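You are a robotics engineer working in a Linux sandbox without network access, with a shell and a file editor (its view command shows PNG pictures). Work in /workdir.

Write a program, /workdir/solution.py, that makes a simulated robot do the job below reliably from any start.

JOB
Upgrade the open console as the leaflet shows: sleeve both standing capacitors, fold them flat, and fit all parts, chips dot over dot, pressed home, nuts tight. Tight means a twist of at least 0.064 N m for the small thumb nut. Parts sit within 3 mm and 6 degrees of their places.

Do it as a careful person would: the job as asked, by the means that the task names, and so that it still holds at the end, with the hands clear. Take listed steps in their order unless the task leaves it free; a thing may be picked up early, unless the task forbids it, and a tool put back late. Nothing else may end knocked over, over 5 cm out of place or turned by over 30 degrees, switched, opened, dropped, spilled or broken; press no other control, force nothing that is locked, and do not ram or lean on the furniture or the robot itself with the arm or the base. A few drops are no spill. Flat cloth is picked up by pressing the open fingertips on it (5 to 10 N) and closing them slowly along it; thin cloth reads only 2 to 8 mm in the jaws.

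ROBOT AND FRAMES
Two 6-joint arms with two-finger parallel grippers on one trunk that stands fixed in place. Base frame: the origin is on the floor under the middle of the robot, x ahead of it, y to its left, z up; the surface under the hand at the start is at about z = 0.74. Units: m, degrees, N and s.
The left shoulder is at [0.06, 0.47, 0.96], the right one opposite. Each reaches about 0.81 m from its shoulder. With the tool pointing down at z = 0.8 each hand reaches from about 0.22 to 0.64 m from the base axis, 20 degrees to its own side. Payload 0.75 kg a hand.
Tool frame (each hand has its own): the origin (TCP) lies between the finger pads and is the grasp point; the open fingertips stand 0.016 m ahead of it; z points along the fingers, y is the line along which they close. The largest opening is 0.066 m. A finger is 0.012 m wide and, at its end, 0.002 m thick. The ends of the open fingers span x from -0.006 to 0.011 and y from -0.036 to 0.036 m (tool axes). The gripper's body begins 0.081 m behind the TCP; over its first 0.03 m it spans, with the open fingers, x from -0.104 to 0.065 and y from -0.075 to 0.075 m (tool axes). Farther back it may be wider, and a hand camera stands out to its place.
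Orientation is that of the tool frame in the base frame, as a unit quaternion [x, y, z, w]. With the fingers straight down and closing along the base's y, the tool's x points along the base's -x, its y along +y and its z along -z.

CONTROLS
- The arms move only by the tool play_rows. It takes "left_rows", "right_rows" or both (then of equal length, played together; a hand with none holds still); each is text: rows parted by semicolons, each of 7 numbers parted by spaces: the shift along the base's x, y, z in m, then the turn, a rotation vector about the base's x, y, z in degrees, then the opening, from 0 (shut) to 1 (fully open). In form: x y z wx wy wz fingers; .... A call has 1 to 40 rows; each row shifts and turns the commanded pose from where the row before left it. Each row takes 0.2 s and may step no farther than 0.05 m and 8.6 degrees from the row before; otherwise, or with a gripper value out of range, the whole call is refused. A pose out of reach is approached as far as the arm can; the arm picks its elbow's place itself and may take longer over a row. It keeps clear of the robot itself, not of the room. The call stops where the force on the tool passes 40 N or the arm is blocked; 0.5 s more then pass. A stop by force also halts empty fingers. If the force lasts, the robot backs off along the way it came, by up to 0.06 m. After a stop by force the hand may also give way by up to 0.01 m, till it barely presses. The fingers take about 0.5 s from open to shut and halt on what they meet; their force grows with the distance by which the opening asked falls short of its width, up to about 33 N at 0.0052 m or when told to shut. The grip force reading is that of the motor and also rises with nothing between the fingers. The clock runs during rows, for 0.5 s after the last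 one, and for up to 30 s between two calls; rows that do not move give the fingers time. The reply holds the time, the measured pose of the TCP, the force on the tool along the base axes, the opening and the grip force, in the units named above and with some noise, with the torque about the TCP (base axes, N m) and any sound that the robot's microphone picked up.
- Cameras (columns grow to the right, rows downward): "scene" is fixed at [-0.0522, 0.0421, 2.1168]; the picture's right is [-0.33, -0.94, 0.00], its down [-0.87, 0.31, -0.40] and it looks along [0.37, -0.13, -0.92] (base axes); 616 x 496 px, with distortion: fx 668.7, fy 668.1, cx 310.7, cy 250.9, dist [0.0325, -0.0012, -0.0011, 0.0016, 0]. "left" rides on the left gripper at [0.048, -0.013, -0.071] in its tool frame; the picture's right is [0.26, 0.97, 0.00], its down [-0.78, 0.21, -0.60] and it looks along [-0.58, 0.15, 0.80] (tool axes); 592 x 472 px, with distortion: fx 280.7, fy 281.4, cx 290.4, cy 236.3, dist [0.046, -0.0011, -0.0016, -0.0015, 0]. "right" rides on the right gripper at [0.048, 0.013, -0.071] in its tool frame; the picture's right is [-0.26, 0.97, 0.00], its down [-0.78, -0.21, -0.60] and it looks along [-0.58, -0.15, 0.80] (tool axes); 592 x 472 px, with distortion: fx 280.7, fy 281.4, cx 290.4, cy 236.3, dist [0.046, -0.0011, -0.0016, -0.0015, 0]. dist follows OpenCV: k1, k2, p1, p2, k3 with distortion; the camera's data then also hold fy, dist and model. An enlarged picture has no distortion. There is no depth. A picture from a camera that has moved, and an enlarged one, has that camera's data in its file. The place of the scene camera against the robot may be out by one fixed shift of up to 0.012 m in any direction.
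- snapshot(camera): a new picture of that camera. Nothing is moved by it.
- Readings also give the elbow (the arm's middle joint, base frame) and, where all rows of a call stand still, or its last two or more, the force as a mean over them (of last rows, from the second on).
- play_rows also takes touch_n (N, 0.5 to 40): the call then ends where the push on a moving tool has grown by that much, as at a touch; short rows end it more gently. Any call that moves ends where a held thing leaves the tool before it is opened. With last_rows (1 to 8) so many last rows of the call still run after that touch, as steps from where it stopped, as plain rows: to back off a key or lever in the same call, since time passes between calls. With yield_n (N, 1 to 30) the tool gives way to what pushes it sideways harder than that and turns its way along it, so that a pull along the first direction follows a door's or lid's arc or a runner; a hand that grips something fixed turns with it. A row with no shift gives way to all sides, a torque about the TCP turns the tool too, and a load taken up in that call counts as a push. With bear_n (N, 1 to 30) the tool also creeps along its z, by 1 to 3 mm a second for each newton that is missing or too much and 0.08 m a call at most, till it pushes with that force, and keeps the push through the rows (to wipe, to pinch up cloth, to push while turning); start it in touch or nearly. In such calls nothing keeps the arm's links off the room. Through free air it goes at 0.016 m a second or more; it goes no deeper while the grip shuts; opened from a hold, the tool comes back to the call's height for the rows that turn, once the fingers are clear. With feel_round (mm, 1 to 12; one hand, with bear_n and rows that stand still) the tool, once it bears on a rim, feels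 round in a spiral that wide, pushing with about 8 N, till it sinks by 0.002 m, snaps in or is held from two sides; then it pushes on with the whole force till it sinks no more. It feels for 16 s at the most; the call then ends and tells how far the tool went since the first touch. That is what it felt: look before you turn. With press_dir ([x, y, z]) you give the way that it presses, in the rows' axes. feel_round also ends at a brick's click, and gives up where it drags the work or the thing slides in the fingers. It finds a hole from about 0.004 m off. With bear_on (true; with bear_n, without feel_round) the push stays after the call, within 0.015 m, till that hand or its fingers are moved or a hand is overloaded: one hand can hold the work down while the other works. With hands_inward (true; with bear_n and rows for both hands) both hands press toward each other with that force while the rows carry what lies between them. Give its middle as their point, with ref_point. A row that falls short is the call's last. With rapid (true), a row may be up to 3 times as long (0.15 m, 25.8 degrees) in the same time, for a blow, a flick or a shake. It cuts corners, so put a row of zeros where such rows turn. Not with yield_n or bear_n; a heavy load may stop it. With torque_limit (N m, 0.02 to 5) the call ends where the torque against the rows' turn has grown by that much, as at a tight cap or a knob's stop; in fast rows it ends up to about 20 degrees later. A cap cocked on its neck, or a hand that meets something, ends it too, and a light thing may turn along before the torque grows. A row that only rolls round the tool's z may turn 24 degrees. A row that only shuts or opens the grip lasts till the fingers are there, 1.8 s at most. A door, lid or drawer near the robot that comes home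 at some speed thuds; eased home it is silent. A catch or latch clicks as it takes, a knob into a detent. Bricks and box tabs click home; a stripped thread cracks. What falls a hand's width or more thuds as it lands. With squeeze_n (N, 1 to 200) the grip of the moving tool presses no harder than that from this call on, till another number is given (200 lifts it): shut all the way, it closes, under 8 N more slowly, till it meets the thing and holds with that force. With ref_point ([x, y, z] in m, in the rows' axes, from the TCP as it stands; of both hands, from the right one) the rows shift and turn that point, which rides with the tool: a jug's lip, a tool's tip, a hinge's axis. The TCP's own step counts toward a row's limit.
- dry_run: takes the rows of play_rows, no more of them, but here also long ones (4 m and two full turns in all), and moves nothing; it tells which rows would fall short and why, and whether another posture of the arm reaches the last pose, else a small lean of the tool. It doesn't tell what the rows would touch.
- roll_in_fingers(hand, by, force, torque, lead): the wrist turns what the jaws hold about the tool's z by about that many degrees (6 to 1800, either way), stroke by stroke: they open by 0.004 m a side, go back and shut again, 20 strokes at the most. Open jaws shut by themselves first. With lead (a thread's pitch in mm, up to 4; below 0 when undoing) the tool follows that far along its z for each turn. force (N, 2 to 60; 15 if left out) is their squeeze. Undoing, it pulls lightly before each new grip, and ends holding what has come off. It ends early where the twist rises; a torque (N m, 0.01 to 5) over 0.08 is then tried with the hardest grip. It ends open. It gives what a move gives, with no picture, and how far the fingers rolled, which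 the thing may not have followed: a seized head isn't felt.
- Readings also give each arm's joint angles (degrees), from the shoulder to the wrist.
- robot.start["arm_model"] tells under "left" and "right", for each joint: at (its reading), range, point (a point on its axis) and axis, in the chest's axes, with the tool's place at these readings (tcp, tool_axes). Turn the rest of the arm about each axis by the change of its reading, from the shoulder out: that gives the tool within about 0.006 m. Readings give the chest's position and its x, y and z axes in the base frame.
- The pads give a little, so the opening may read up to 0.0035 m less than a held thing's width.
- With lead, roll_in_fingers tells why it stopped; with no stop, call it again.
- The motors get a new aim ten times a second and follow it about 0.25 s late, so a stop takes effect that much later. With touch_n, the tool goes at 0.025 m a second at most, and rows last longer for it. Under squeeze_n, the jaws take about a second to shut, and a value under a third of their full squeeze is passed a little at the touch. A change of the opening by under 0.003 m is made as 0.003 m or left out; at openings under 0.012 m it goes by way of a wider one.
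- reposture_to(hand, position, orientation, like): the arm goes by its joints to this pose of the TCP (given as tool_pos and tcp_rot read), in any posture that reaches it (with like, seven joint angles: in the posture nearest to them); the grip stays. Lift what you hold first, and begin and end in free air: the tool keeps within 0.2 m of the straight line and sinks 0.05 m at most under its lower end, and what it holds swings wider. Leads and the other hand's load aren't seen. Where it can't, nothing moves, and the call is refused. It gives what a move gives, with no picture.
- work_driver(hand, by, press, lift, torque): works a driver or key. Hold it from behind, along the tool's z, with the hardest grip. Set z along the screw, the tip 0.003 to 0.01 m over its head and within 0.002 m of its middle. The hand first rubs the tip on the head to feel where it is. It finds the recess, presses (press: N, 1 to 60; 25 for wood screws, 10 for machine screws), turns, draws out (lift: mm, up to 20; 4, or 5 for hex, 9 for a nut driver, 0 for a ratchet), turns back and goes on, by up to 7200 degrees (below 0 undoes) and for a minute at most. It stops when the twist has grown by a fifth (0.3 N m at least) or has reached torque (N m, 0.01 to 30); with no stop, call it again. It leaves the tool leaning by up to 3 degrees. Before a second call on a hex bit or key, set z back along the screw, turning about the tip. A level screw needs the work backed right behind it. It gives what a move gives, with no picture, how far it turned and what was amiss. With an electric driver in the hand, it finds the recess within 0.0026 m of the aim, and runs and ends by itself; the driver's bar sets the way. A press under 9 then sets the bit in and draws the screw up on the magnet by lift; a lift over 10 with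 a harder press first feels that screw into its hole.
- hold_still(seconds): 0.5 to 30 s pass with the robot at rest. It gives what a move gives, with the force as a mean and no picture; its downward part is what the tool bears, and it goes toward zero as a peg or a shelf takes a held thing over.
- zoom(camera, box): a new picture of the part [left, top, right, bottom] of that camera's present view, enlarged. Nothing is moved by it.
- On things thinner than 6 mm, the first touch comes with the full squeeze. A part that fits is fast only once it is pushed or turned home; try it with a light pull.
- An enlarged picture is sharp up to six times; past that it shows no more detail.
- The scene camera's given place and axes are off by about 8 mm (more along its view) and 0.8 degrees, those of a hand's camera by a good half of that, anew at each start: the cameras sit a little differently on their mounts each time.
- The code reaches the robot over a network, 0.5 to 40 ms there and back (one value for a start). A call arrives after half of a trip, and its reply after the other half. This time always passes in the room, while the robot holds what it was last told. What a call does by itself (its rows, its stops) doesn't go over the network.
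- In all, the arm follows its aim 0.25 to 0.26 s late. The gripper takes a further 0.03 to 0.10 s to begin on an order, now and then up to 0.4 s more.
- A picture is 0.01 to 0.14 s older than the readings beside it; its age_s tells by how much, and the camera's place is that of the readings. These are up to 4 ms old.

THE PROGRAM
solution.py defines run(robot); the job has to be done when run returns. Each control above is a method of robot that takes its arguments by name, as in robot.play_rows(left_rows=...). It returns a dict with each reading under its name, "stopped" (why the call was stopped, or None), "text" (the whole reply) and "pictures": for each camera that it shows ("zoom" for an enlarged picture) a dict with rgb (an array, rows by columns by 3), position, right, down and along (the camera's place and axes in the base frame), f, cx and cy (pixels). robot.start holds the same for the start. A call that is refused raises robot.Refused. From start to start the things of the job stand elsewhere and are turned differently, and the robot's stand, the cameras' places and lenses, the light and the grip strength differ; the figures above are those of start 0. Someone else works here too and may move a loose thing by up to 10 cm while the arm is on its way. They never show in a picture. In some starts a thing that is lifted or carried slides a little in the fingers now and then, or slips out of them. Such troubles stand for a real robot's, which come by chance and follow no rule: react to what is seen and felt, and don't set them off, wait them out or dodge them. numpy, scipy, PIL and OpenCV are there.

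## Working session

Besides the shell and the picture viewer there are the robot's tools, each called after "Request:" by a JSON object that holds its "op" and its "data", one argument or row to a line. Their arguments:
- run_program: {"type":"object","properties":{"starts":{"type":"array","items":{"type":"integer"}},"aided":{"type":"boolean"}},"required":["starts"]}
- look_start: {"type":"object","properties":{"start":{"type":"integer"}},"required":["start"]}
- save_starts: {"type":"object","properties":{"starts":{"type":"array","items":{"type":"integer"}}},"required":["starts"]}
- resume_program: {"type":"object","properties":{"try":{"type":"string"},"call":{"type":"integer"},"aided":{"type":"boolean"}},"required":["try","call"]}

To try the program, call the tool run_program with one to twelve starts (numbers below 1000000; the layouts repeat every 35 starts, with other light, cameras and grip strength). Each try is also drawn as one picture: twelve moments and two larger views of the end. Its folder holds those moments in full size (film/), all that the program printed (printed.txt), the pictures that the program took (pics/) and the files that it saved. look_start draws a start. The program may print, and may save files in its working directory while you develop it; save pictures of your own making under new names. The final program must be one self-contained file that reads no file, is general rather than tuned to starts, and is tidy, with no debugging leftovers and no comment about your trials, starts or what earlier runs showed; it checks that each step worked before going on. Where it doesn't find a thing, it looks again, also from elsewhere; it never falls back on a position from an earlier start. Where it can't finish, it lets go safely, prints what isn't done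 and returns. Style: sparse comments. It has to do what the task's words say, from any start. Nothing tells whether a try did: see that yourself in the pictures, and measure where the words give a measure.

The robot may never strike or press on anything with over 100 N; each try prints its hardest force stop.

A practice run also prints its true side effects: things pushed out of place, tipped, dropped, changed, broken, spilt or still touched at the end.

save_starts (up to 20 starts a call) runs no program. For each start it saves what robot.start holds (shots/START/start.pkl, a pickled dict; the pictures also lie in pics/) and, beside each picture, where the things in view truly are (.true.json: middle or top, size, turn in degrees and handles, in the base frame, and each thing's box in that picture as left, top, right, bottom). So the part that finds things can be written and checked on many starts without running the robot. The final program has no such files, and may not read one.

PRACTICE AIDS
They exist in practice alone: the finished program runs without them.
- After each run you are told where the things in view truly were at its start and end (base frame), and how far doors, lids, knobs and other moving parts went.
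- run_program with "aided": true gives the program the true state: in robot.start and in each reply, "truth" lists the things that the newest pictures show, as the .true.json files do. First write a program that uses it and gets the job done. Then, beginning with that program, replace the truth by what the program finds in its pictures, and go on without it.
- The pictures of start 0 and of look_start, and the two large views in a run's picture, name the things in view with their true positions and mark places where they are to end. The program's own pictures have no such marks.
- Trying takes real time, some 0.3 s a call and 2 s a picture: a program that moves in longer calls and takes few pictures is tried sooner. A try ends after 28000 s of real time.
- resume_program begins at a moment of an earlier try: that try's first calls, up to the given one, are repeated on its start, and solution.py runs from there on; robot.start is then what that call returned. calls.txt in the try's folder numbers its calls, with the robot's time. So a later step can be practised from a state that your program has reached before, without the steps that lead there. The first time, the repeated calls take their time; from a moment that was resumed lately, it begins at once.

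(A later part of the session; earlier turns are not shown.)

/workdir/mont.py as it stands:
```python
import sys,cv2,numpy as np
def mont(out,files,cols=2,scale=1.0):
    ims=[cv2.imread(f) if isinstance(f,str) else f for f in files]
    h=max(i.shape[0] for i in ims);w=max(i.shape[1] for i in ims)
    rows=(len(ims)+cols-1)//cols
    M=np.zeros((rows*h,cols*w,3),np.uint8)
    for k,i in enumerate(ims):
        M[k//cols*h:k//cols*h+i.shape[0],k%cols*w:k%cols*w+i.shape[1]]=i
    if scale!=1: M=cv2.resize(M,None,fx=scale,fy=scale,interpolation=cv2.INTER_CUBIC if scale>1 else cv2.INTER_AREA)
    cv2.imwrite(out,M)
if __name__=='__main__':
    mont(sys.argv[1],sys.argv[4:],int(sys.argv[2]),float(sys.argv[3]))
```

View /workdir/tmp/a.png

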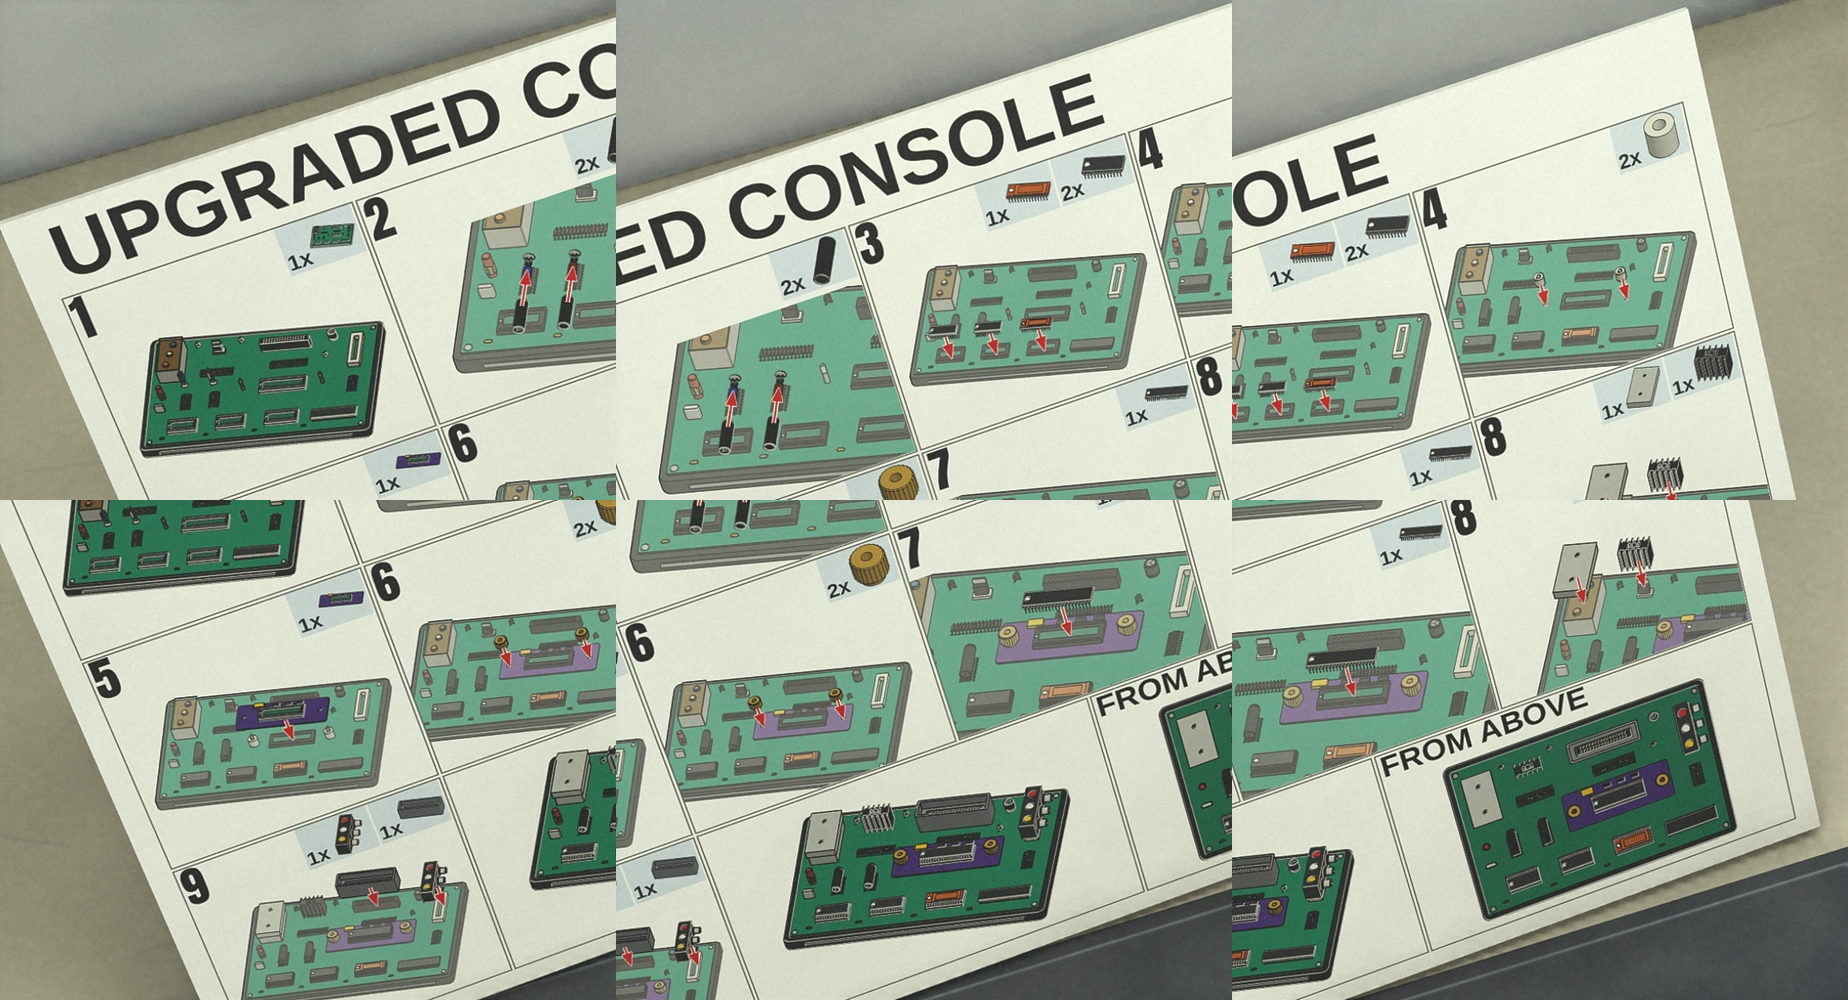

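View /workdir/tmp/b.png

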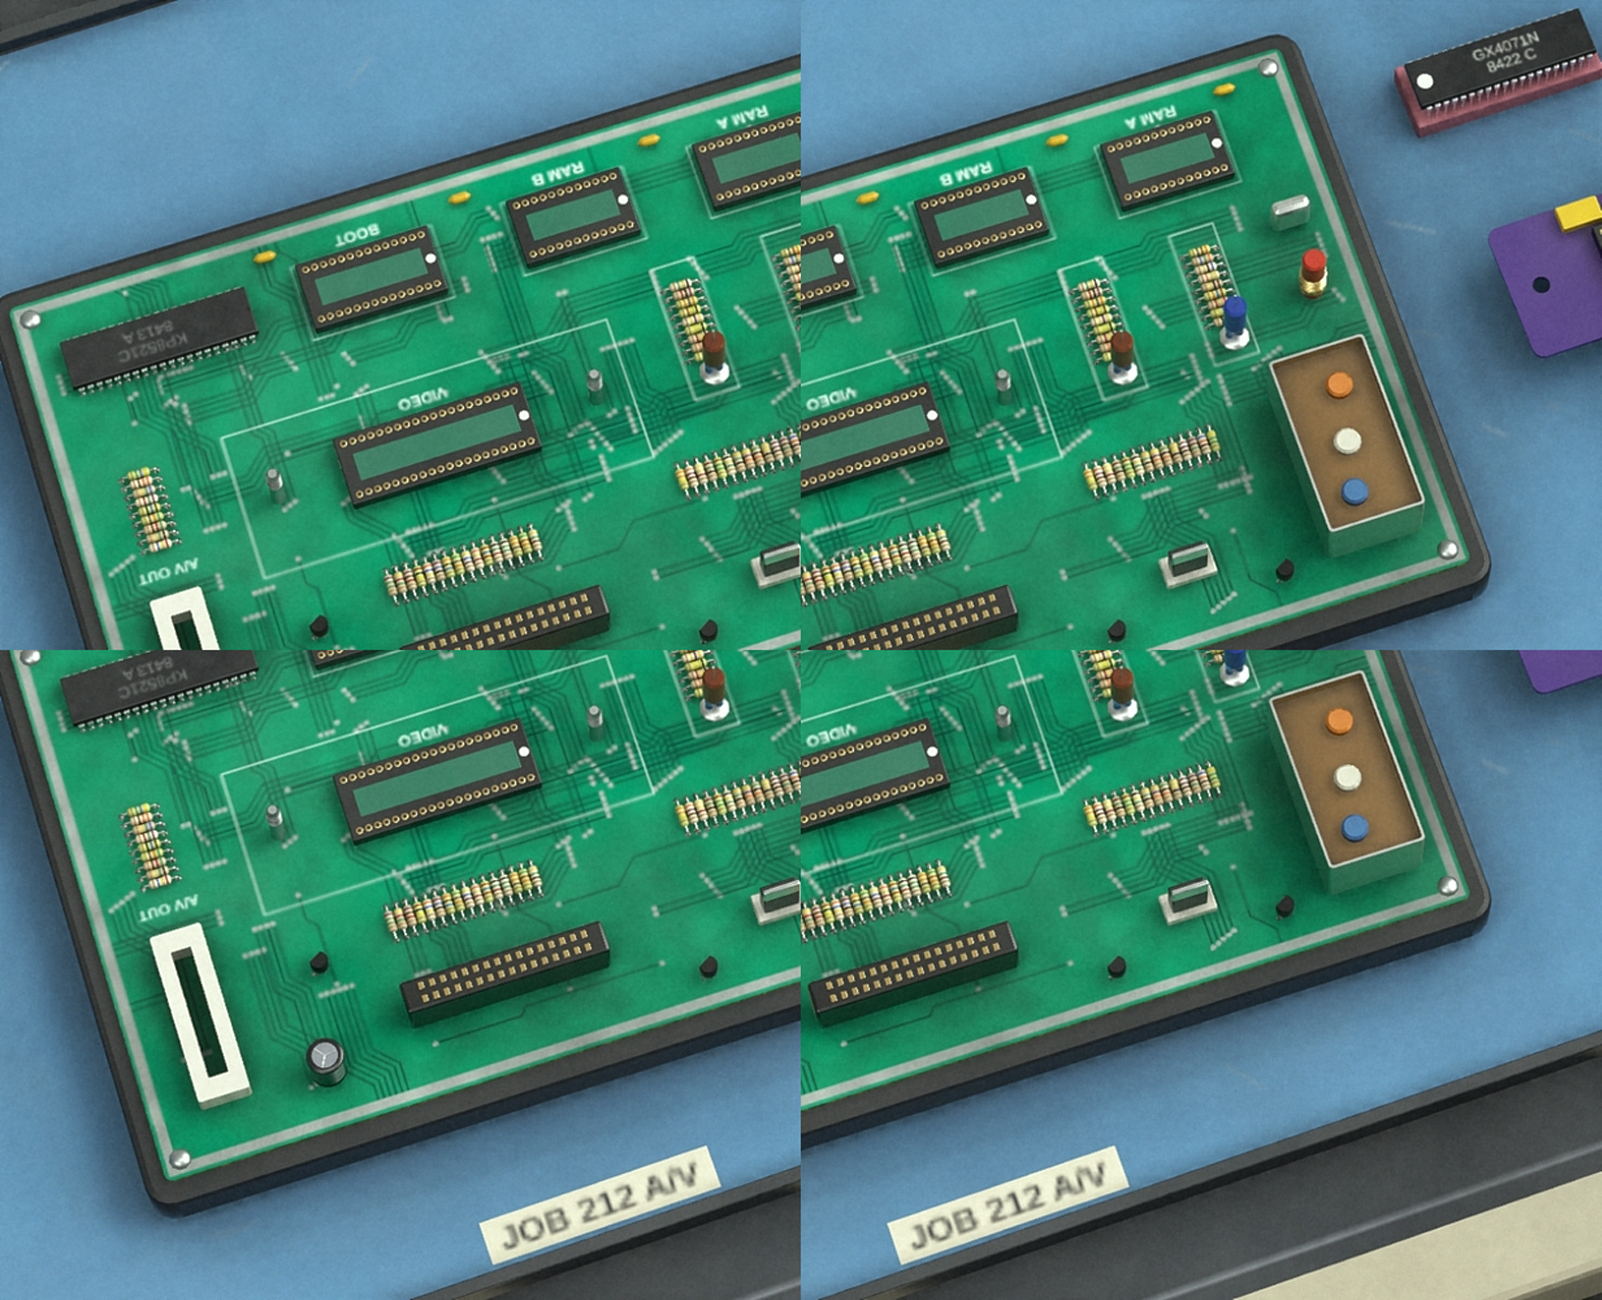

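View /workdir/tmp/c.png

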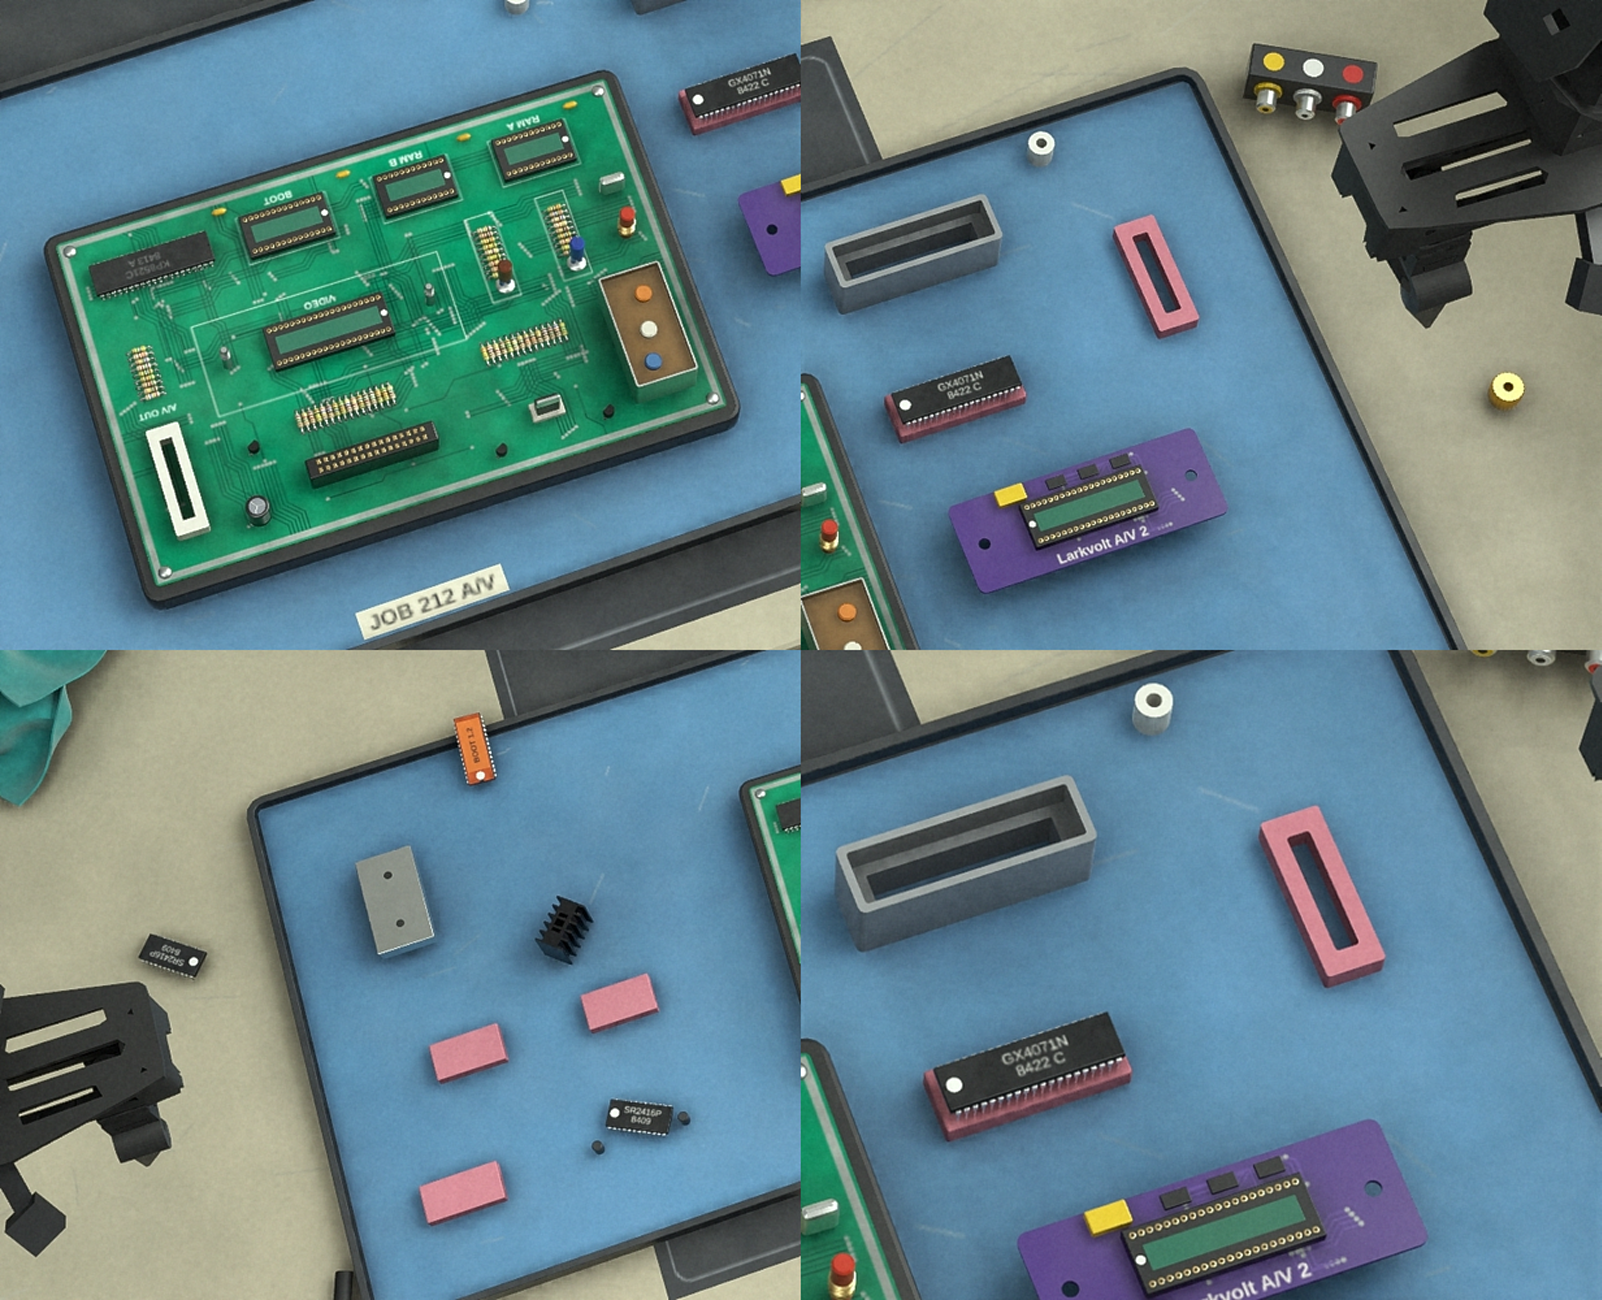

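```bash
cd /workdir; python3 - <<'E'
import json,collections,pickle
D=collections.defaultdict(list)
for s in range(20):
    t=json.load(open(f'shots/{s}/pics/000_scene.true.json'))
    for th in t['things']:
        D[th['name']].append((s,th['centre'],th['yaw'],th['tilt'],th['size'],th['foot_top_z'][0]))
for k,v in D.items():
    print(k,set(tuple(x[4]) for x in v))
    print('  '+' | '.join(f"{x[0]}: {x[1][0]:.3f},{x[1][1]:.3f},{x[1][2]:.3f} y{x[2]:.0f}"+(f" t{x[3]}" if x[3] else '') for x in v))
for s in range(20):
    d=pickle.load(open(f'shots/{s}/start.pkl','rb'))
    p=d['pictures']['scene']
    print(s,d['left_tool_pos'],d['right_tool_pos'],p['position'],p['along'],p['f'],p['rgb'].shape,d['pictures']['left']['rgb'].shape,d['pictures']['left']['f'])
E
python3 mont.py tmp/a.png 4 0.8 shots/{1,2,3,4,5,6,7,8,9,10,11,12}/pics/000_scene.png
```

```text
Traceback (most recent call last):
  File "<stdin>", line 6, in <module>
KeyError: 'yaw'
```

View /workdir/tmp/a.png

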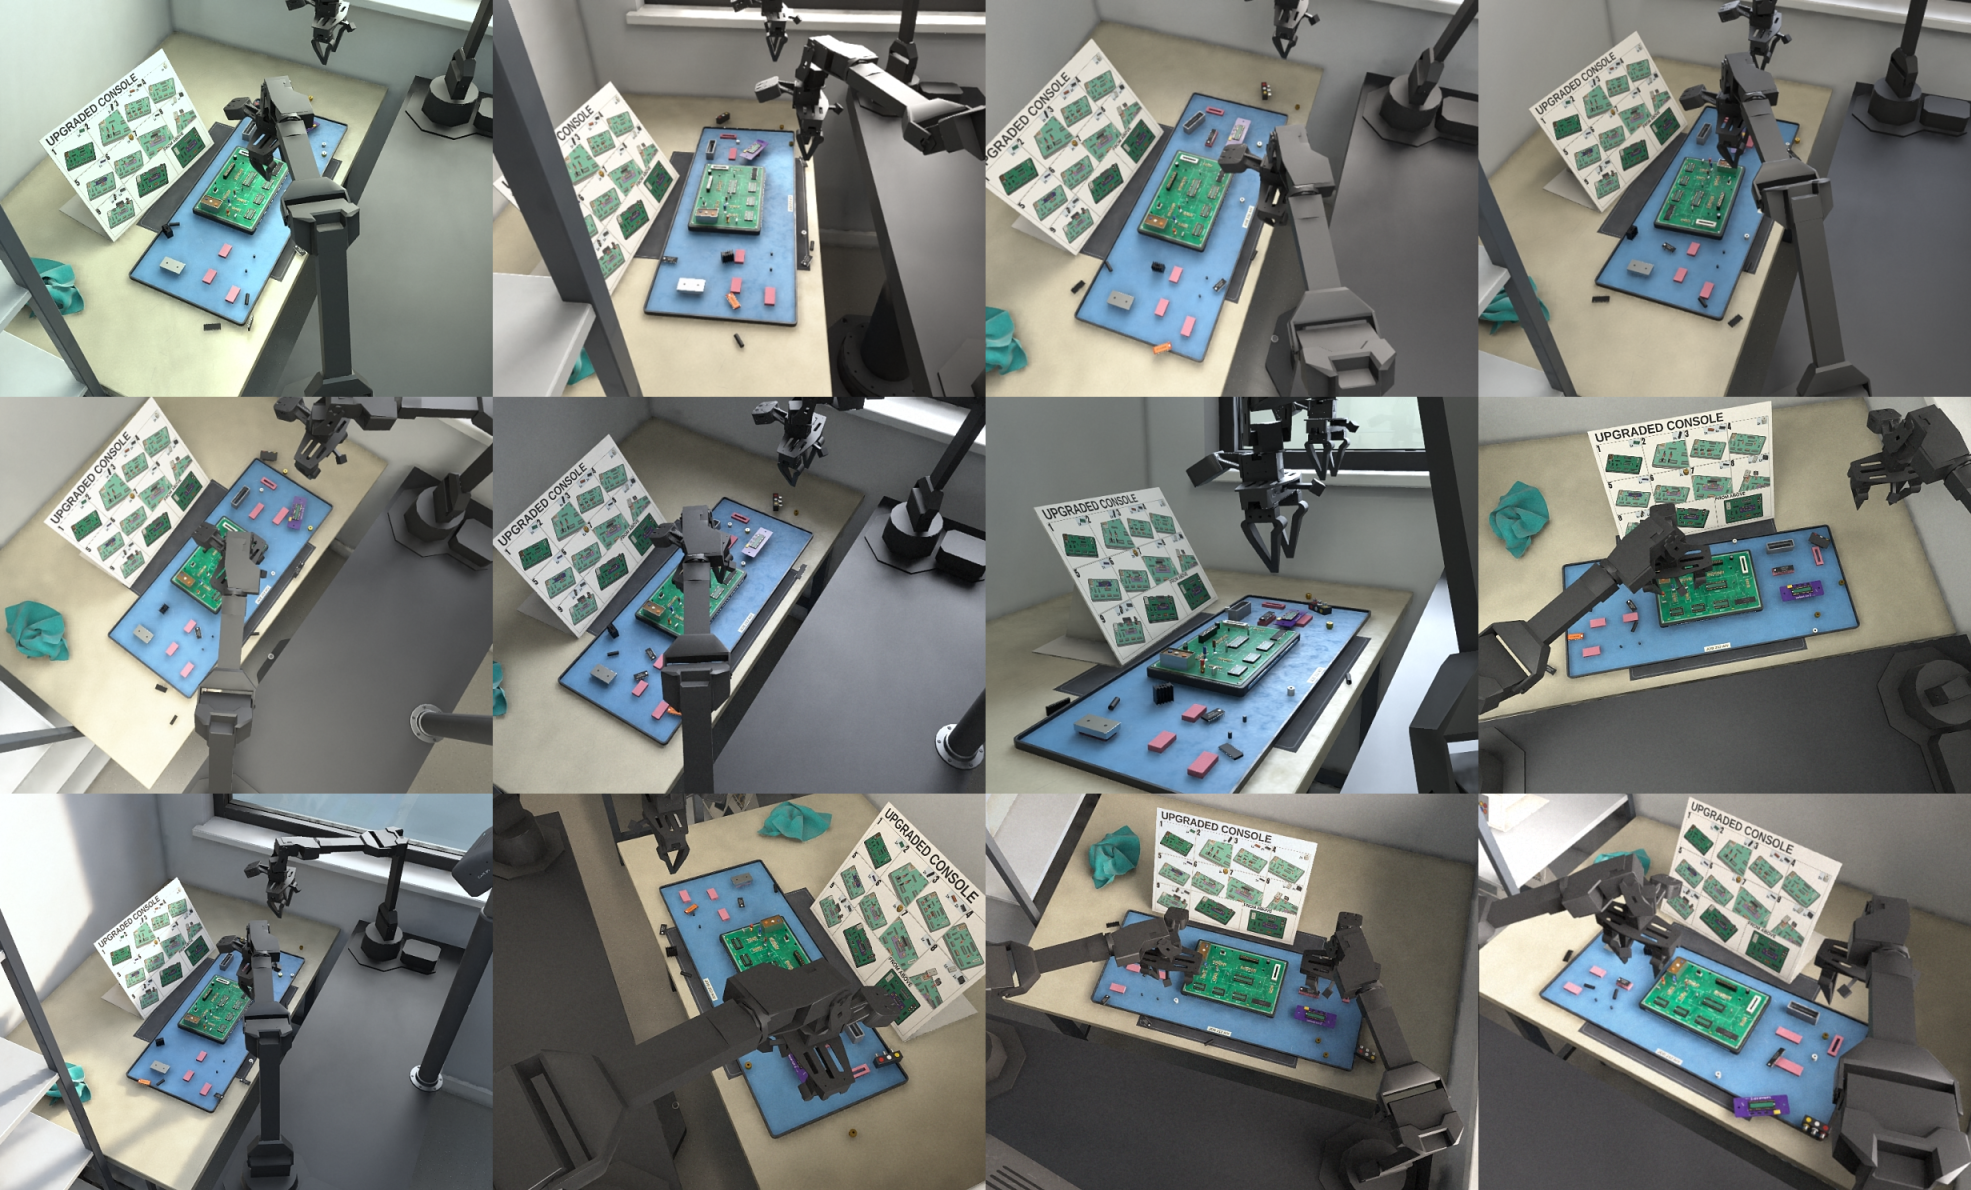

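```bash
cd /workdir; python3 - <<'E'
import json,collections,pickle
D=collections.defaultdict(list)
for s in range(20):
    seen=[]
    for c in ('scene','left','right'):
      t=json.load(open(f'shots/{s}/pics/000_{c}.true.json'))
      for th in t['things']:
        key=(th['name'],tuple(th.get('centre',[])))
        if key in seen: continue
        seen.append(key)
        if 'yaw' not in th: print(s,th); continue
        D[th['name']].append((s,th['centre'],th['yaw'],th['tilt'],th['size'],th['foot_top_z'][0]))
for k,v in D.items():
    print(k,set(tuple(x[4]) for x in v))
    print('  '+' | '.join(f"{x[0]}: {x[1][0]*1000:.0f},{x[1][1]*1000:.0f},{x[1][2]*1000:.0f} y{x[2]:.0f}"+(f" t{x[3]}" if x[3] else '') for x in v))
for s in range(20):
    d=pickle.load(open(f'shots/{s}/start.pkl','rb'))
    p=d['pictures']['scene']
    print(s,d['left_tool_pos'],d['right_tool_pos'],p['position'],p['along'],p['f'],d['pictures']['left']['f'])
E
```

```text
4 {'name': 'standing brown capacitor', 'centre': [0.474, -0.122, 0.785], 'handles': [[0.474, -0.122, 0.791]], 'moves': 'turns', 'axis': [-0.08, 1.0, 0.0], 'pivot': [0.474, -0.122, 0.773], 'now': 0.0, 'shut_open': [0.0, 90.0], 'box': [285, 210, 289, 223]}
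13 {'name': 'standing blue capacitor', 'centre': [0.477, 0.034, 0.785], 'handles': [[0.477, 0.034, 0.791]], 'moves': 'turns', 'axis': [0.0, -1.0, 0.0], 'pivot': [0.477, 0.034, 0.773], 'now': 0.0, 'shut_open': [0.0, 90.0], 'box': [314, 212, 317, 220]}
15 {'name': 'standing blue capacitor', 'centre': [0.477, 0.034, 0.785], 'handles': [[0.477, 0.034, 0.791]], 'moves': 'turns', 'axis': [0.0, -1.0, 0.0], 'pivot': [0.477, 0.034, 0.773], 'now': 0.0, 'shut_open': [0.0, 90.0]}
17 {'name': 'standing blue capacitor', 'centre': [0.477, 0.034, 0.785], 'handles': [[0.477, 0.034, 0.791]], 'moves': 'turns', 'axis': [0.0, -1.0, 0.0], 'pivot': [0.477, 0.034, 0.773], 'now': 0.0, 'shut_open': [0.0, 90.0], 'box': [305, 221, 309, 232]}
17 {'name': 'standing brown capacitor', 'centre': [0.477, 0.002, 0.785], 'handles': [[0.477, 0.002, 0.791]], 'moves': 'turns', 'axis': [0.0, -1.0, 0.0], 'pivot': [0.477, 0.002, 0.773], 'now': 0.0, 'shut_open': [0.0, 90.0], 'box': [313, 232, 317, 242]}
19 {'name': 'standing blue capacitor', 'centre': [0.477, 0.034, 0.785], 'handles': [[0.477, 0.034, 0.791]], 'moves': 'turns', 'axis': [0.0, -1.0, 0.0], 'pivot': [0.477, 0.034, 0.773], 'now': 0.0, 'shut_open': [0.0, 90.0], 'box': [259, 272, 263, 287]}
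open console {(0.262, 0.172, 0.042)}
  0: 434,-70,766 y89 | 1: 475,-50,766 y-90 | 2: 525,-50,766 y-90 | 3: 525,-100,766 y-90 | 4: 472,-70,766 y95 | 5: 475,-50,766 y-90 | 6: 475,-100,766 y-90 | 7: 475,-50,766 y-90 | 8: 425,-50,766 y-90 | 9: 475,-50,766 y-90 | 10: 525,-50,766 y-90 | 11: 475,-50,766 y-90 | 12: 475,-50,766 y-90 | 13: 475,-50,766 y-90 | 14: 525,-50,766 y-90 | 15: 475,-50,766 y-90 | 16: 432,-30,766 y-88 | 17: 475,-50,766 y-90 | 18: 472,-22,766 y95 | 19: 475,-50,766 y-90
shrink sleeve {(0.008, 0.008, 0.026)}
  0: 279,-48,744 y-118 t90 | 0: 330,320,744 y-17 t90 | 1: 583,131,749 y0 t90 | 1: 326,247,749 y-9 t90 | 2: 319,96,744 y84 t90 | 2: 462,350,744 y124 t90 | 3: 324,-4,744 y-100 t90 | 3: 636,130,749 y5 t90 | 4: 295,104,744 y-94 t90 | 4: 358,232,749 y17 t90 | 5: 269,58,744 y-140 t90 | 5: 307,375,744 y-85 t90 | 6: 299,106,744 y-75 t90 | 6: 540,138,749 y5 t90 | 7: 268,-60,744 y108 t90 | 7: 548,176,749 y-10 t90 | 8: 354,143,749 y-7 t90 | 8: 422,255,749 y1 t90 | 9: 278,-164,744 y-67 t90 | 9: 493,286,749 y-9 t90 | 10: 331,12,744 y-43 t90 | 10: 643,187,749 y-10 t90 | 11: 281,-33,744 y134 t90 | 11: 426,191,749 y-5 t90 | 12: 396,151,749 y-1 t90 | 12: 384,219,749 y4 t90 | 13: 291,144,744 y56 t90 | 13: 290,242,744 y21 t90 | 14: 332,89,744 y140 t90 | 14: 578,288,749 y0 t90 | 15: 559,153,749 y-10 t90 | 15: 361,222,749 y-3 t90 | 16: 280,34,744 y-27 t90 | 16: 298,195,744 y14 t90 | 17: 479,145,749 y6 t90 | 17: 622,240,744 y-121 t90 | 18: 276,55,744 y75 t90 | 18: 621,196,744 y97 t90 | 19: 392,151,749 y6 t90 | 19: 348,285,749 y4 t90
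nylon spacer {(0.011, 0.011, 0.011)}
  0: 568,-175,751 y-127 | 0: 587,-331,751 y-92 | 1: 368,-84,751 y176 | 1: 342,-296,751 y-4 | 2: 337,61,746 y-63 | 2: 531,-320,751 y-38 | 3: 396,-137,751 y-166 | 3: 367,-329,751 y121 | 4: 323,25,751 y3 | 4: 316,-346,751 y-47 | 5: 331,-118,751 y137 | 5: 519,-321,751 y14 | 6: 418,-256,751 y176 | 6: 525,-364,751 y-162 | 7: 331,33,751 y100 | 7: 595,-280,751 y-52 | 8: 545,-146,751 y59 | 8: 265,-294,751 y86 | 9: 286,99,746 y127 | 9: 315,-302,751 y-78 | 10: 403,-122,751 y-8 | 10: 518,-323,751 y77 | 11: 368,85,751 y-18 | 11: 593,-262,751 y123 | 12: 329,-166,751 y67 | 12: 465,-326,751 y-64 | 13: 345,-3,751 y-64 | 13: 347,-324,751 y38 | 14: 344,-202,746 y-119 | 14: 349,-266,746 y139 | 15: 327,-71,751 y-25 | 16: 365,-198,751 y66 | 16: 293,-295,746 y-139 | 17: 351,101,751 y143 | 18: 325,-97,751 y151 | 18: 293,-286,746 y28 | 19: 330,54,751 y39 | 19: 376,-272,751 y-168
heat sink {(0.026, 0.016, 0.025)}
  0: 475,166,757 y139 | 1: 583,162,757 y-30 | 2: 506,160,757 y-158 | 3: 523,99,757 y3 | 4: 584,105,757 y85 | 5: 520,155,757 y-90 | 6: 576,92,757 y158 | 7: 492,133,757 y-127 | 8: 488,142,757 y88 | 9: 573,162,757 y45 | 10: 320,83,752 y-10 | 11: 502,152,757 y172 | 12: 543,153,757 y-71 | 13: 281,103,752 y7 | 14: 318,15,752 y-136 | 15: 278,-41,752 y88 | 16: 584,135,757 y-2 | 17: 561,146,757 y92 | 18: 544,159,757 y109 | 19: 506,133,757 y-179
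cartridge guide {(0.072, 0.022, 0.026)}
  0: 555,-260,758 y-90 | 1: 555,-260,758 y-90 | 2: 605,-260,758 y-90 | 3: 603,-337,758 y-111 | 4: 555,-310,758 y-90 | 5: 555,-260,758 y-90 | 6: 555,-310,758 y-90 | 7: 555,-260,758 y-90 | 8: 505,-260,758 y-90 | 9: 555,-260,758 y-90 | 10: 605,-260,758 y-90 | 11: 555,-260,758 y-90 | 12: 555,-260,758 y-90 | 13: 561,-313,758 y-69 | 14: 598,-319,758 y-1 | 15: 555,-260,758 y-90 | 16: 569,-274,758 y-90 | 17: 521,-312,758 y-1 | 18: 555,-260,758 y-90 | 19: 555,-260,758 y-90
static memory chip {(0.032, 0.016, 0.008)}
  0: 368,156,749 y-117 | 0: 534,363,744 y52 | 1: 269,70,744 y153 | 1: 295,297,748 y99 t90 | 2: 332,144,744 y-116 | 2: 631,174,749 y178 | 3: 376,92,749 y-116 | 3: 682,194,744 y-111 t180 | 4: 486,114,749 y163 | 4: 279,248,744 y63 t180 | 5: 399,151,749 y139 | 5: 387,332,744 y14 t180 | 6: 463,95,749 y-26 | 6: 448,152,749 y52 | 7: 403,146,749 y72 | 7: 345,209,749 y-25 t180 | 8: 411,144,749 y-153 | 8: 286,351,744 y-129 | 9: 269,173,744 y178 | 9: 311,257,754 y-12 t22 | 10: 324,164,744 y64 | 10: 537,172,749 y76 | 11: 290,143,744 y58 | 11: 316,269,753 y169 t17 | 12: 430,150,757 y-90 | 12: 597,194,752 y-103 t23 | 13: 503,150,749 y-34 | 13: 343,207,749 y47 | 14: 323,-45,744 y-12 | 14: 345,207,744 y-85 | 15: 317,153,752 y-57 t23 | 15: 288,293,744 y89 t180 | 16: 325,135,754 y-179 t24 | 16: 515,168,749 y124 | 17: 284,137,744 y-140 | 17: 581,302,752 y8 t23 | 18: 430,150,757 y-90 | 18: 405,297,752 y146 t23 | 19: 435,164,755 y1 t17 | 19: 508,303,754 y-43 t20
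boot chip {(0.037, 0.016, 0.008)}
  0: 592,186,753 y-4 t14 | 1: 367,338,744 y30 t180 | 2: 482,269,749 y124 | 3: 443,259,755 y36 | 4: 571,290,744 y-159 t180 | 5: 288,254,748 y109 t90 | 6: 328,186,750 y-163 t4 | 7: 614,216,748 y76 t90 | 8: 354,285,749 y85 | 9: 535,308,751 y-169 | 10: 410,199,749 y22 | 11: 547,336,744 y118 t180 | 12: 439,333,744 y16 t180 | 14: 450,368,744 y51 | 15: 414,338,744 y161 t180 | 16: 391,280,752 y-64 t11 | 18: 373,215,751 y108 t8 | 19: 591,303,754 y65 t17
upgrade card {(0.108, 0.04, 0.016)}
  0: 420,-285,761 y-90 | 1: 415,-329,758 y74 t12 | 2: 476,-266,761 y-117 | 3: 470,-335,761 y-90 | 4: 453,-314,753 y107 | 5: 385,-321,753 y-68 | 6: 420,-335,761 y-90 | 7: 444,-274,753 y-90 | 8: 370,-285,761 y-90 | 9: 420,-285,761 y-90 | 10: 470,-285,761 y-90 | 11: 420,-285,761 y-90 | 12: 307,-277,759 y123 | 13: 420,-285,761 y-90 | 14: 470,-285,761 y-90 | 15: 363,-264,754 y-20 t3 | 16: 485,-293,759 y15 t9 | 17: 420,-285,761 y-90 | 18: 388,-277,758 y170 t10 | 19: 316,-322,758 y4 t12
small thumb nut {(0.013, 0.013, 0.013)}
  0: 328,-261,751 y-75 | 0: 417,-473,747 y93 | 1: 328,-260,751 y-107 | 1: 453,-479,747 y-61 | 2: 366,-326,751 y18 | 2: 397,-435,747 y-168 | 3: 405,-323,751 y170 | 3: 340,-498,747 y-7 | 4: 295,-380,747 y88 | 5: 323,-302,751 y-30 | 5: 498,-420,747 y14 | 6: 470,-368,751 y-155 | 6: 389,-509,747 y31 | 7: 360,-271,751 y71 | 7: 469,-468,747 y-162 | 8: 304,-311,751 y105 | 8: 378,-395,751 y145 | 9: 354,-285,751 y124 | 9: 344,-460,747 y-119 | 10: 371,-260,751 y-89 | 10: 496,-456,747 y43 | 11: 361,-307,751 y13 | 11: 328,-334,751 y153 | 12: 525,-327,751 y107 | 12: 488,-443,747 y-98 | 13: 515,-323,751 y38 | 13: 356,-469,747 y-88 | 14: 404,-288,751 y-44 | 14: 517,-385,751 y-156 | 15: 509,-289,751 y27 | 15: 294,-381,747 y9 | 16: 394,-325,751 y-36 | 16: 460,-399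,751 y79 | 17: 526,-272,751 y143 | 17: 388,-421,747 y-138 | 18: 355,-326,751 y-90 | 18: 509,-457,747 y-166 | 19: 462,-272,751 y-90
graphics chip {(0.053, 0.016, 0.008)}
  0: 490,-255,757 y-90 | 1: 490,-255,757 y-90 | 2: 330,-242,744 y102 | 3: 540,-305,757 y-90 | 4: 290,-306,751 y147 t16 | 5: 278,-173,744 y94 | 6: 277,-320,744 y-85 t180 | 7: 490,-255,757 y-90 | 8: 440,-255,757 y-90 | 9: 490,-255,757 y-90 | 10: 547,-232,756 y26 t18 | 11: 490,-255,757 y-90 | 12: 423,-255,754 y-11 t28 | 13: 333,-258,750 y-137 t3 | 14: 578,-233,749 y160 | 15: 274,-164,744 y64 | 16: 283,-193,744 y-164 | 17: 490,-255,757 y-90 | 18: 490,-255,757 y-90 | 19: 519,-256,749 y100
modulator lid {(0.031, 0.055, 0.01)}
  0: 520,245,757 y-90 | 1: 520,245,757 y-90 | 2: 570,245,757 y-90 | 3: 570,195,757 y-90 | 4: 520,195,757 y-90 | 5: 520,245,757 y-90 | 6: 520,195,757 y-90 | 7: 520,245,757 y-90 | 8: 470,245,757 y-90 | 9: 520,245,757 y-90 | 10: 570,245,757 y-90 | 11: 520,245,757 y-90 | 12: 520,245,757 y-90 | 13: 520,245,757 y-90 | 14: 570,245,757 y-90 | 15: 520,245,757 y-90 | 16: 534,231,757 y-90 | 17: 520,245,757 y-90 | 18: 520,245,757 y-90 | 19: 520,245,757 y-90
jack block {(0.026, 0.054, 0.027)}
  0: 573,-449,753 y150 | 1: 572,-375,758 y-49 | 2: 599,-464,753 y-33 | 3: 445,-525,753 y-159 | 4: 464,-420,758 y-149 | 5: 574,-437,749 y-62 t39 | 6: 453,-512,753 y-150 | 7: 410,-373,758 y48 t90 | 8: 507,-371,754 y-38 t39 | 9: 540,-387,758 y85 t90 | 10: 633,-353,759 y84 t2 | 11: 358,-431,756 y-11 t10 | 12: 317,-387,759 y-179 t2 | 13: 442,-406,764 y156 | 14: 515,-457,753 y-22 | 15: 476,-431,753 y90 t90 | 16: 513,-462,753 y-115 | 17: 567,-446,749 y-94 t39 | 18: 398,-464,753 y-11 | 19: 330,-460,753 y116
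0 [0.3498, 0.0538, 0.9635] [0.3745, -0.4026, 1.0038] [-0.0522  0.0421  2.1168] [ 0.3745 -0.1323 -0.9177] 668.7 280.7
1 [0.349, 0.0562, 0.9922] [0.3733, -0.3237, 1.032] [0.0498 0.7877 1.8049] [ 0.274  -0.5934 -0.7568] 668.7 280.7
2 [0.3533, 0.0168, 0.9614] [0.4372, -0.3253, 1.0356] [0.4148 0.7332 1.4129] [ 0.0668 -0.7724 -0.6316] 502.1 280.7
3 [0.2885, -0.0219, 0.9612] [0.3837, -0.4311, 1.0082] [0.252  0.3851 1.6463] [ 0.1555 -0.4904 -0.8575] 511.2 280.7
4 [0.3536, 0.0227, 1.0031] [0.3871, -0.2895, 1.0298] [0.1015 0.8365 1.7104] [ 0.2326 -0.6792 -0.6961] 668.7 280.7
5 [0.354, 0.0005, 0.9616] [0.3483, -0.2846, 1.0768] [0.1747 0.2251 1.8207] [ 0.1639 -0.2196 -0.9617] 481.6 280.7
6 [0.3536, -0.0047, 0.9603] [0.3137, -0.3193, 1.0583] [-0.0479  0.5562  1.8204] [ 0.3137 -0.5273 -0.7896] 668.7 280.7
7 [0.3464, 0.0702, 0.962] [0.4012, -0.3445, 1.052] [0.0993 0.7072 1.1134] [ 0.4178 -0.8597 -0.2939] 658.3 280.7
8 [0.3536, 0.0167, 0.9609] [0.4372, -0.4008, 1.0335] [ 0.0082 -0.0162  1.7395] [ 0.3504 -0.0634 -0.9345] 515.3 280.7
9 [0.2828, 0.0635, 1.0436] [0.3444, -0.2385, 1.082] [-0.1376  0.9791  2.0774] [ 0.2991 -0.6245 -0.7215] 668.7 280.7
10 [0.3467, 0.0717, 1.0332] [0.3846, -0.3931, 0.994] [ 0.2036 -0.596   1.5753] [ 0.2216  0.5114 -0.8303] 554.9 280.7
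11 [0.3471, 0.069, 0.9622] [0.3644, -0.2867, 1.063] [-0.1218 -0.2104  2.0847] [ 0.3662  0.1046 -0.9246] 668.7 280.7
12 [0.3542, -0.0012, 0.9832] [0.4443, -0.3596, 0.9998] [-0.0384 -0.3866  1.6252] [ 0.5224  0.2871 -0.8029] 573.6 280.7
13 [0.3505, 0.0463, 0.9619] [0.3453, -0.3162, 1.0009] [ 0.1759 -0.6024  1.676 ] [ 0.2307  0.5135 -0.8265] 470.7 280.7
14 [0.352, 0.0361, 1.0033] [0.4479, -0.3382, 1.0292] [-0.3757  0.8467  2.0927] [ 0.4513 -0.516  -0.728 ] 668.7 280.7
15 [0.3507, 0.0476, 0.9616] [0.3419, -0.2417, 1.0592] [ 0.0473 -0.0771  2.1536] [ 0.2502  0.0282 -0.9678] 668.7 280.7
16 [0.3533, 0.0261, 1.0123] [0.3871, -0.3257, 1.0194] [0.174  0.7092 1.2056] [ 0.2757 -0.8573 -0.4349] 584.5 280.7
17 [0.3459, 0.0736, 0.9622] [0.4209, -0.2966, 1.0034] [ 0.1044 -0.5304  1.6463] [ 0.3224  0.4821 -0.8146] 526.7 280.7
18 [0.3537, -0.0019, 0.9616] [0.4517, -0.3844, 1.058] [ 0.2009 -0.0415  1.7785] [ 0.1345 -0.0638 -0.9889] 489.9 280.7
19 [0.3465, 0.0721, 1.0025] [0.4243, -0.3466, 0.9979] [-0.1243  1.0191  1.3504] [ 0.3967 -0.8298 -0.3926] 668.7 280.7
```

```bash
cd /workdir
cat > solution.py <<'E'
import numpy as np, pickle, os, time
from scipy.spatial.transform import Rotation as Ro
def run(robot):
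    print(os.getcwd(), os.listdir('.'), os.path.exists('/workdir/mont.py'), os.cpu_count())
    def P(r,h='right'):
        print(r['t'], r[h+'_tool_pos'], np.round((Ro.from_quat(r[h+'_tcp_rot'])*Ro.from_quat([0,1,0,0]).inv()).as_rotvec(degrees=True),2), r[h+'_force'], r[h+'_joint angles'], r['stopped'])
    def mv(d,n=1,w=(0,0,0),g=1):
        t=time.time()
        r=robot.play_rows(right_rows=';'.join([' '.join(f'{x/n:.6f}' for x in list(d)+list(w))+f' {g}']*n))
        print(d,w,n,f'{time.time()-t:.2f}s',end=' -> ');P(r);return r
    P(robot.start)
    r=mv((0.05,0.15,-0.15),6)
    print(r['text'], r.keys())
    for i in range(3): mv((0,0,0))
    P(robot.hold_still(seconds=3))
    for ax in range(3):
        for s in (1,-1):
            for i in range(10):
                d=[0,0,0]; d[ax]=0.001*s; mv(d)
    for ax in range(3):
        for s in (1,-1):
            for i in range(5):
                d=[0,0,0]; d[ax]=s*0.7; mv((0,0,0),1,d)
    t=time.time(); r=robot.snapshot(camera='right'); print(time.time()-t, r['text'], r.keys())
    t=time.time(); r=robot.zoom(camera='right',box=[0,0,592,472]); print(time.time()-t, r['text'],{k:(v if k!='rgb' else v.shape) for k,v in r['pictures']['zoom'].items()})
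    t=time.time(); r=robot.zoom(camera='right',box=[100,100,300,200]); print(time.time()-t, r['text'],{k:(v if k!='rgb' else v.shape) for k,v in r['pictures']['zoom'].items()})
    r=robot.dry_run(right_rows='0.2 0.3 0 0 0 0 1'); print(r)
E
```

```text
(no output)
```

Request:
{"op": "run_program", "data": {
  "starts": [0]
}}

```text
start 0: the program ran to its end; ended at 73 s after 99 calls; force stops 0; side effects: none; picture: runs/003_start0/film.png
truly, at the start (base frame, m): open console middle [0.434, -0.07, 0.766], turned 89.0 degrees; shrink sleeve middle [0.279, -0.048, 0.744], turned -118.0 degrees; shrink sleeve middle [0.33, 0.32, 0.744], turned -17.0 degrees; nylon spacer middle [0.568, -0.175, 0.751], turned -127.0 degrees; nylon spacer middle [0.587, -0.331, 0.751], turned -92.0 degrees; heat sink middle [0.475, 0.166, 0.757], turned 139.0 degrees; cartridge guide middle [0.555, -0.26, 0.758], turned -90.0 degrees; static memory chip middle [0.368, 0.156, 0.749], turned -117.0 degrees; static memory chip middle [0.534, 0.363, 0.744], turned 52.0 degrees; boot chip middle [0.592, 0.186, 0.753], turned -4.0 degrees; upgrade card middle [0.42, -0.285, 0.761], turned -90.0 degrees; small thumb nut middle [0.328, -0.261, 0.751], turned -75.0 degrees; small thumb nut middle [0.417, -0.473, 0.747], turned 93.0 degrees; graphics chip middle [0.49, -0.255, 0.757], turned -90.0 degrees; modulator lid middle [0.52, 0.245, 0.757], turned -90.0 degrees; jack block middle [0.573, -0.449, 0.753], turned 150.0 degrees
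truly, at the end (base frame, m): open console middle [0.434, -0.07, 0.766], turned 89.0 degrees; shrink sleeve middle [0.279, -0.048, 0.744], turned -118.0 degrees; shrink sleeve middle [0.33, 0.32, 0.744], turned -17.0 degrees; nylon spacer middle [0.568, -0.175, 0.751], turned -127.0 degrees; nylon spacer middle [0.587, -0.331, 0.751], turned -92.0 degrees; heat sink middle [0.475, 0.166, 0.757], turned 139.0 degrees; cartridge guide middle [0.555, -0.26, 0.758], turned -90.0 degrees; static memory chip middle [0.368, 0.156, 0.749], turned -117.0 degrees; static memory chip middle [0.534, 0.363, 0.744], turned 52.0 degrees; boot chip middle [0.592, 0.186, 0.753], turned -4.0 degrees; upgrade card middle [0.42, -0.285, 0.761], turned -90.0 degrees; small thumb nut middle [0.328, -0.261, 0.751], turned -75.0 degrees; small thumb nut middle [0.417, -0.473, 0.747], turned 93.0 degrees; graphics chip middle [0.49, -0.255, 0.757], turned -90.0 degrees; modulator lid middle [0.52, 0.245, 0.757], turned -90.0 degrees; jack block middle [0.573, -0.449, 0.753], turned 150.0 degrees
 -0.3] [30.6, 24.1, 0.0, 99.3, 0.2, 58.3, 30.3] None
(0, 0, 0) [0, 0, 0.7] 1 0.72s -> 66.8 [0.4228, -0.2551, 0.8448] [-0.8   1.37  1.15] [8.4, 4.6, -2.2] [30.7, 24.1, 0.0, 99.3, 0.0, 58.3, 29.6] None
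(0, 0, 0) [0, 0, 0.7] 1 0.71s -> 67.5 [0.4226, -0.2551, 0.8447] [-0.92  1.26  1.83] [9.4, 4.7, -1.9] [30.7, 24.0, 0.0, 99.4, -0.2, 58.2, 29.0] None
(0, 0, 0) [0, 0, 0.7] 1 0.84s -> 68.3 [0.4223, -0.2548, 0.8447] [-0.8   1.37  2.63] [4.0, 2.6, -3.1] [30.7, 24.0, 0.0, 99.4, -0.1, 58.2, 28.1] None
(0, 0, 0) [0, 0, 0.7] 1 1.25s -> 69.0 [0.4219, -0.2549, 0.8449] [-0.92  1.38  3.21] [9.6, 4.3, 0.1] [30.8, 24.0, 0.0, 99.5, -0.2, 58.2, 27.6] None
(0, 0, 0) [0, 0, -0.7] 1 0.79s -> 69.7 [0.4216, -0.2546, 0.845] [-0.8   1.37  3.09] [2.7, 1.3, -3.5] [30.8, 24.0, 0.0, 99.5, 0.0, 58.2, 27.7] None
(0, 0, 0) [0, 0, -0.7] 1 0.64s -> 70.4 [0.4217, -0.2549, 0.8451] [-0.92  1.37  1.95] [7.1, 3.8, -1.8] [30.8, 24.0, 0.0, 99.5, -0.1, 58.2, 28.9] None
(0, 0, 0) [0, 0, -0.7] 1 0.88s -> 71.1 [0.4218, -0.2551, 0.8451] [-1.03  1.26  1.37] [7.1, 4.2, -2.2] [30.8, 24.0, 0.0, 99.5, -0.2, 58.2, 29.5] None
(0, 0, 0) [0, 0, -0.7] 1 0.68s -> 71.9 [0.4214, -0.2549, 0.8452] [-0.92  1.37  1.26] [1.1, 1.3, -2.8] [30.8, 23.9, 0.0, 99.5, -0.1, 58.2, 29.7] None
(0, 0, 0) [0, 0, -0.7] 1 0.91s -> 72.6 [0.4215, -0.2551, 0.8452] [-1.03  1.26  0.  ] [6.8, 4.7, -1.3] [30.8, 23.9, 0.0, 99.5, -0.2, 58.2, 30.9] None
1.8920786380767822 taken dict_keys(['stopped', 'text', 'taken', 'pictures'])
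1.849135398864746 1.04 times; it has an f, cx and cy of its own {'position': array([ 0.3755, -0.2424,  0.9165]), 'right': array([ 0.2561,  0.9664, -0.0229]), 'down': array([ 0.7896, -0.1955,  0.5817]), 'along': array([ 0.5577, -0.1671, -0.813 ]), 'f': 292.4, 'cx': 289.6, 'cy': 237.4, 'age_s': 0.047, 'rgb': (476, 592, 3)}
1.6489603519439697 3.03 times; it has an f, cx and cy of its own {'position': array([ 0.3755, -0.2424,  0.9165]), 'right': array([ 0.2561,  0.9664, -0.0229]), 'down': array([ 0.7896, -0.1955,  0.5817]), 'along': array([ 0.5577, -0.1671, -0.813 ]), 'f': 849.7, 'cx': 562.7, 'cy': 494.4, 'age_s': 0.044, 'rgb': (476, 592, 3)}
{'stopped': None, 'text': 'right hand would fall short: row 1 (row 1: joint 2 at its end (1 is at the shoulder); short by 0.173 m and 0.0 degrees; no clear posture reaches the last pose from here)', 'right hand would fall short': 'row 1 (row 1: joint 2 at its end (1 is at the shoulder); short by 0.173 m and 0.0 degrees; no clear posture reaches the last pose from here)', 'pictures': {}}
```

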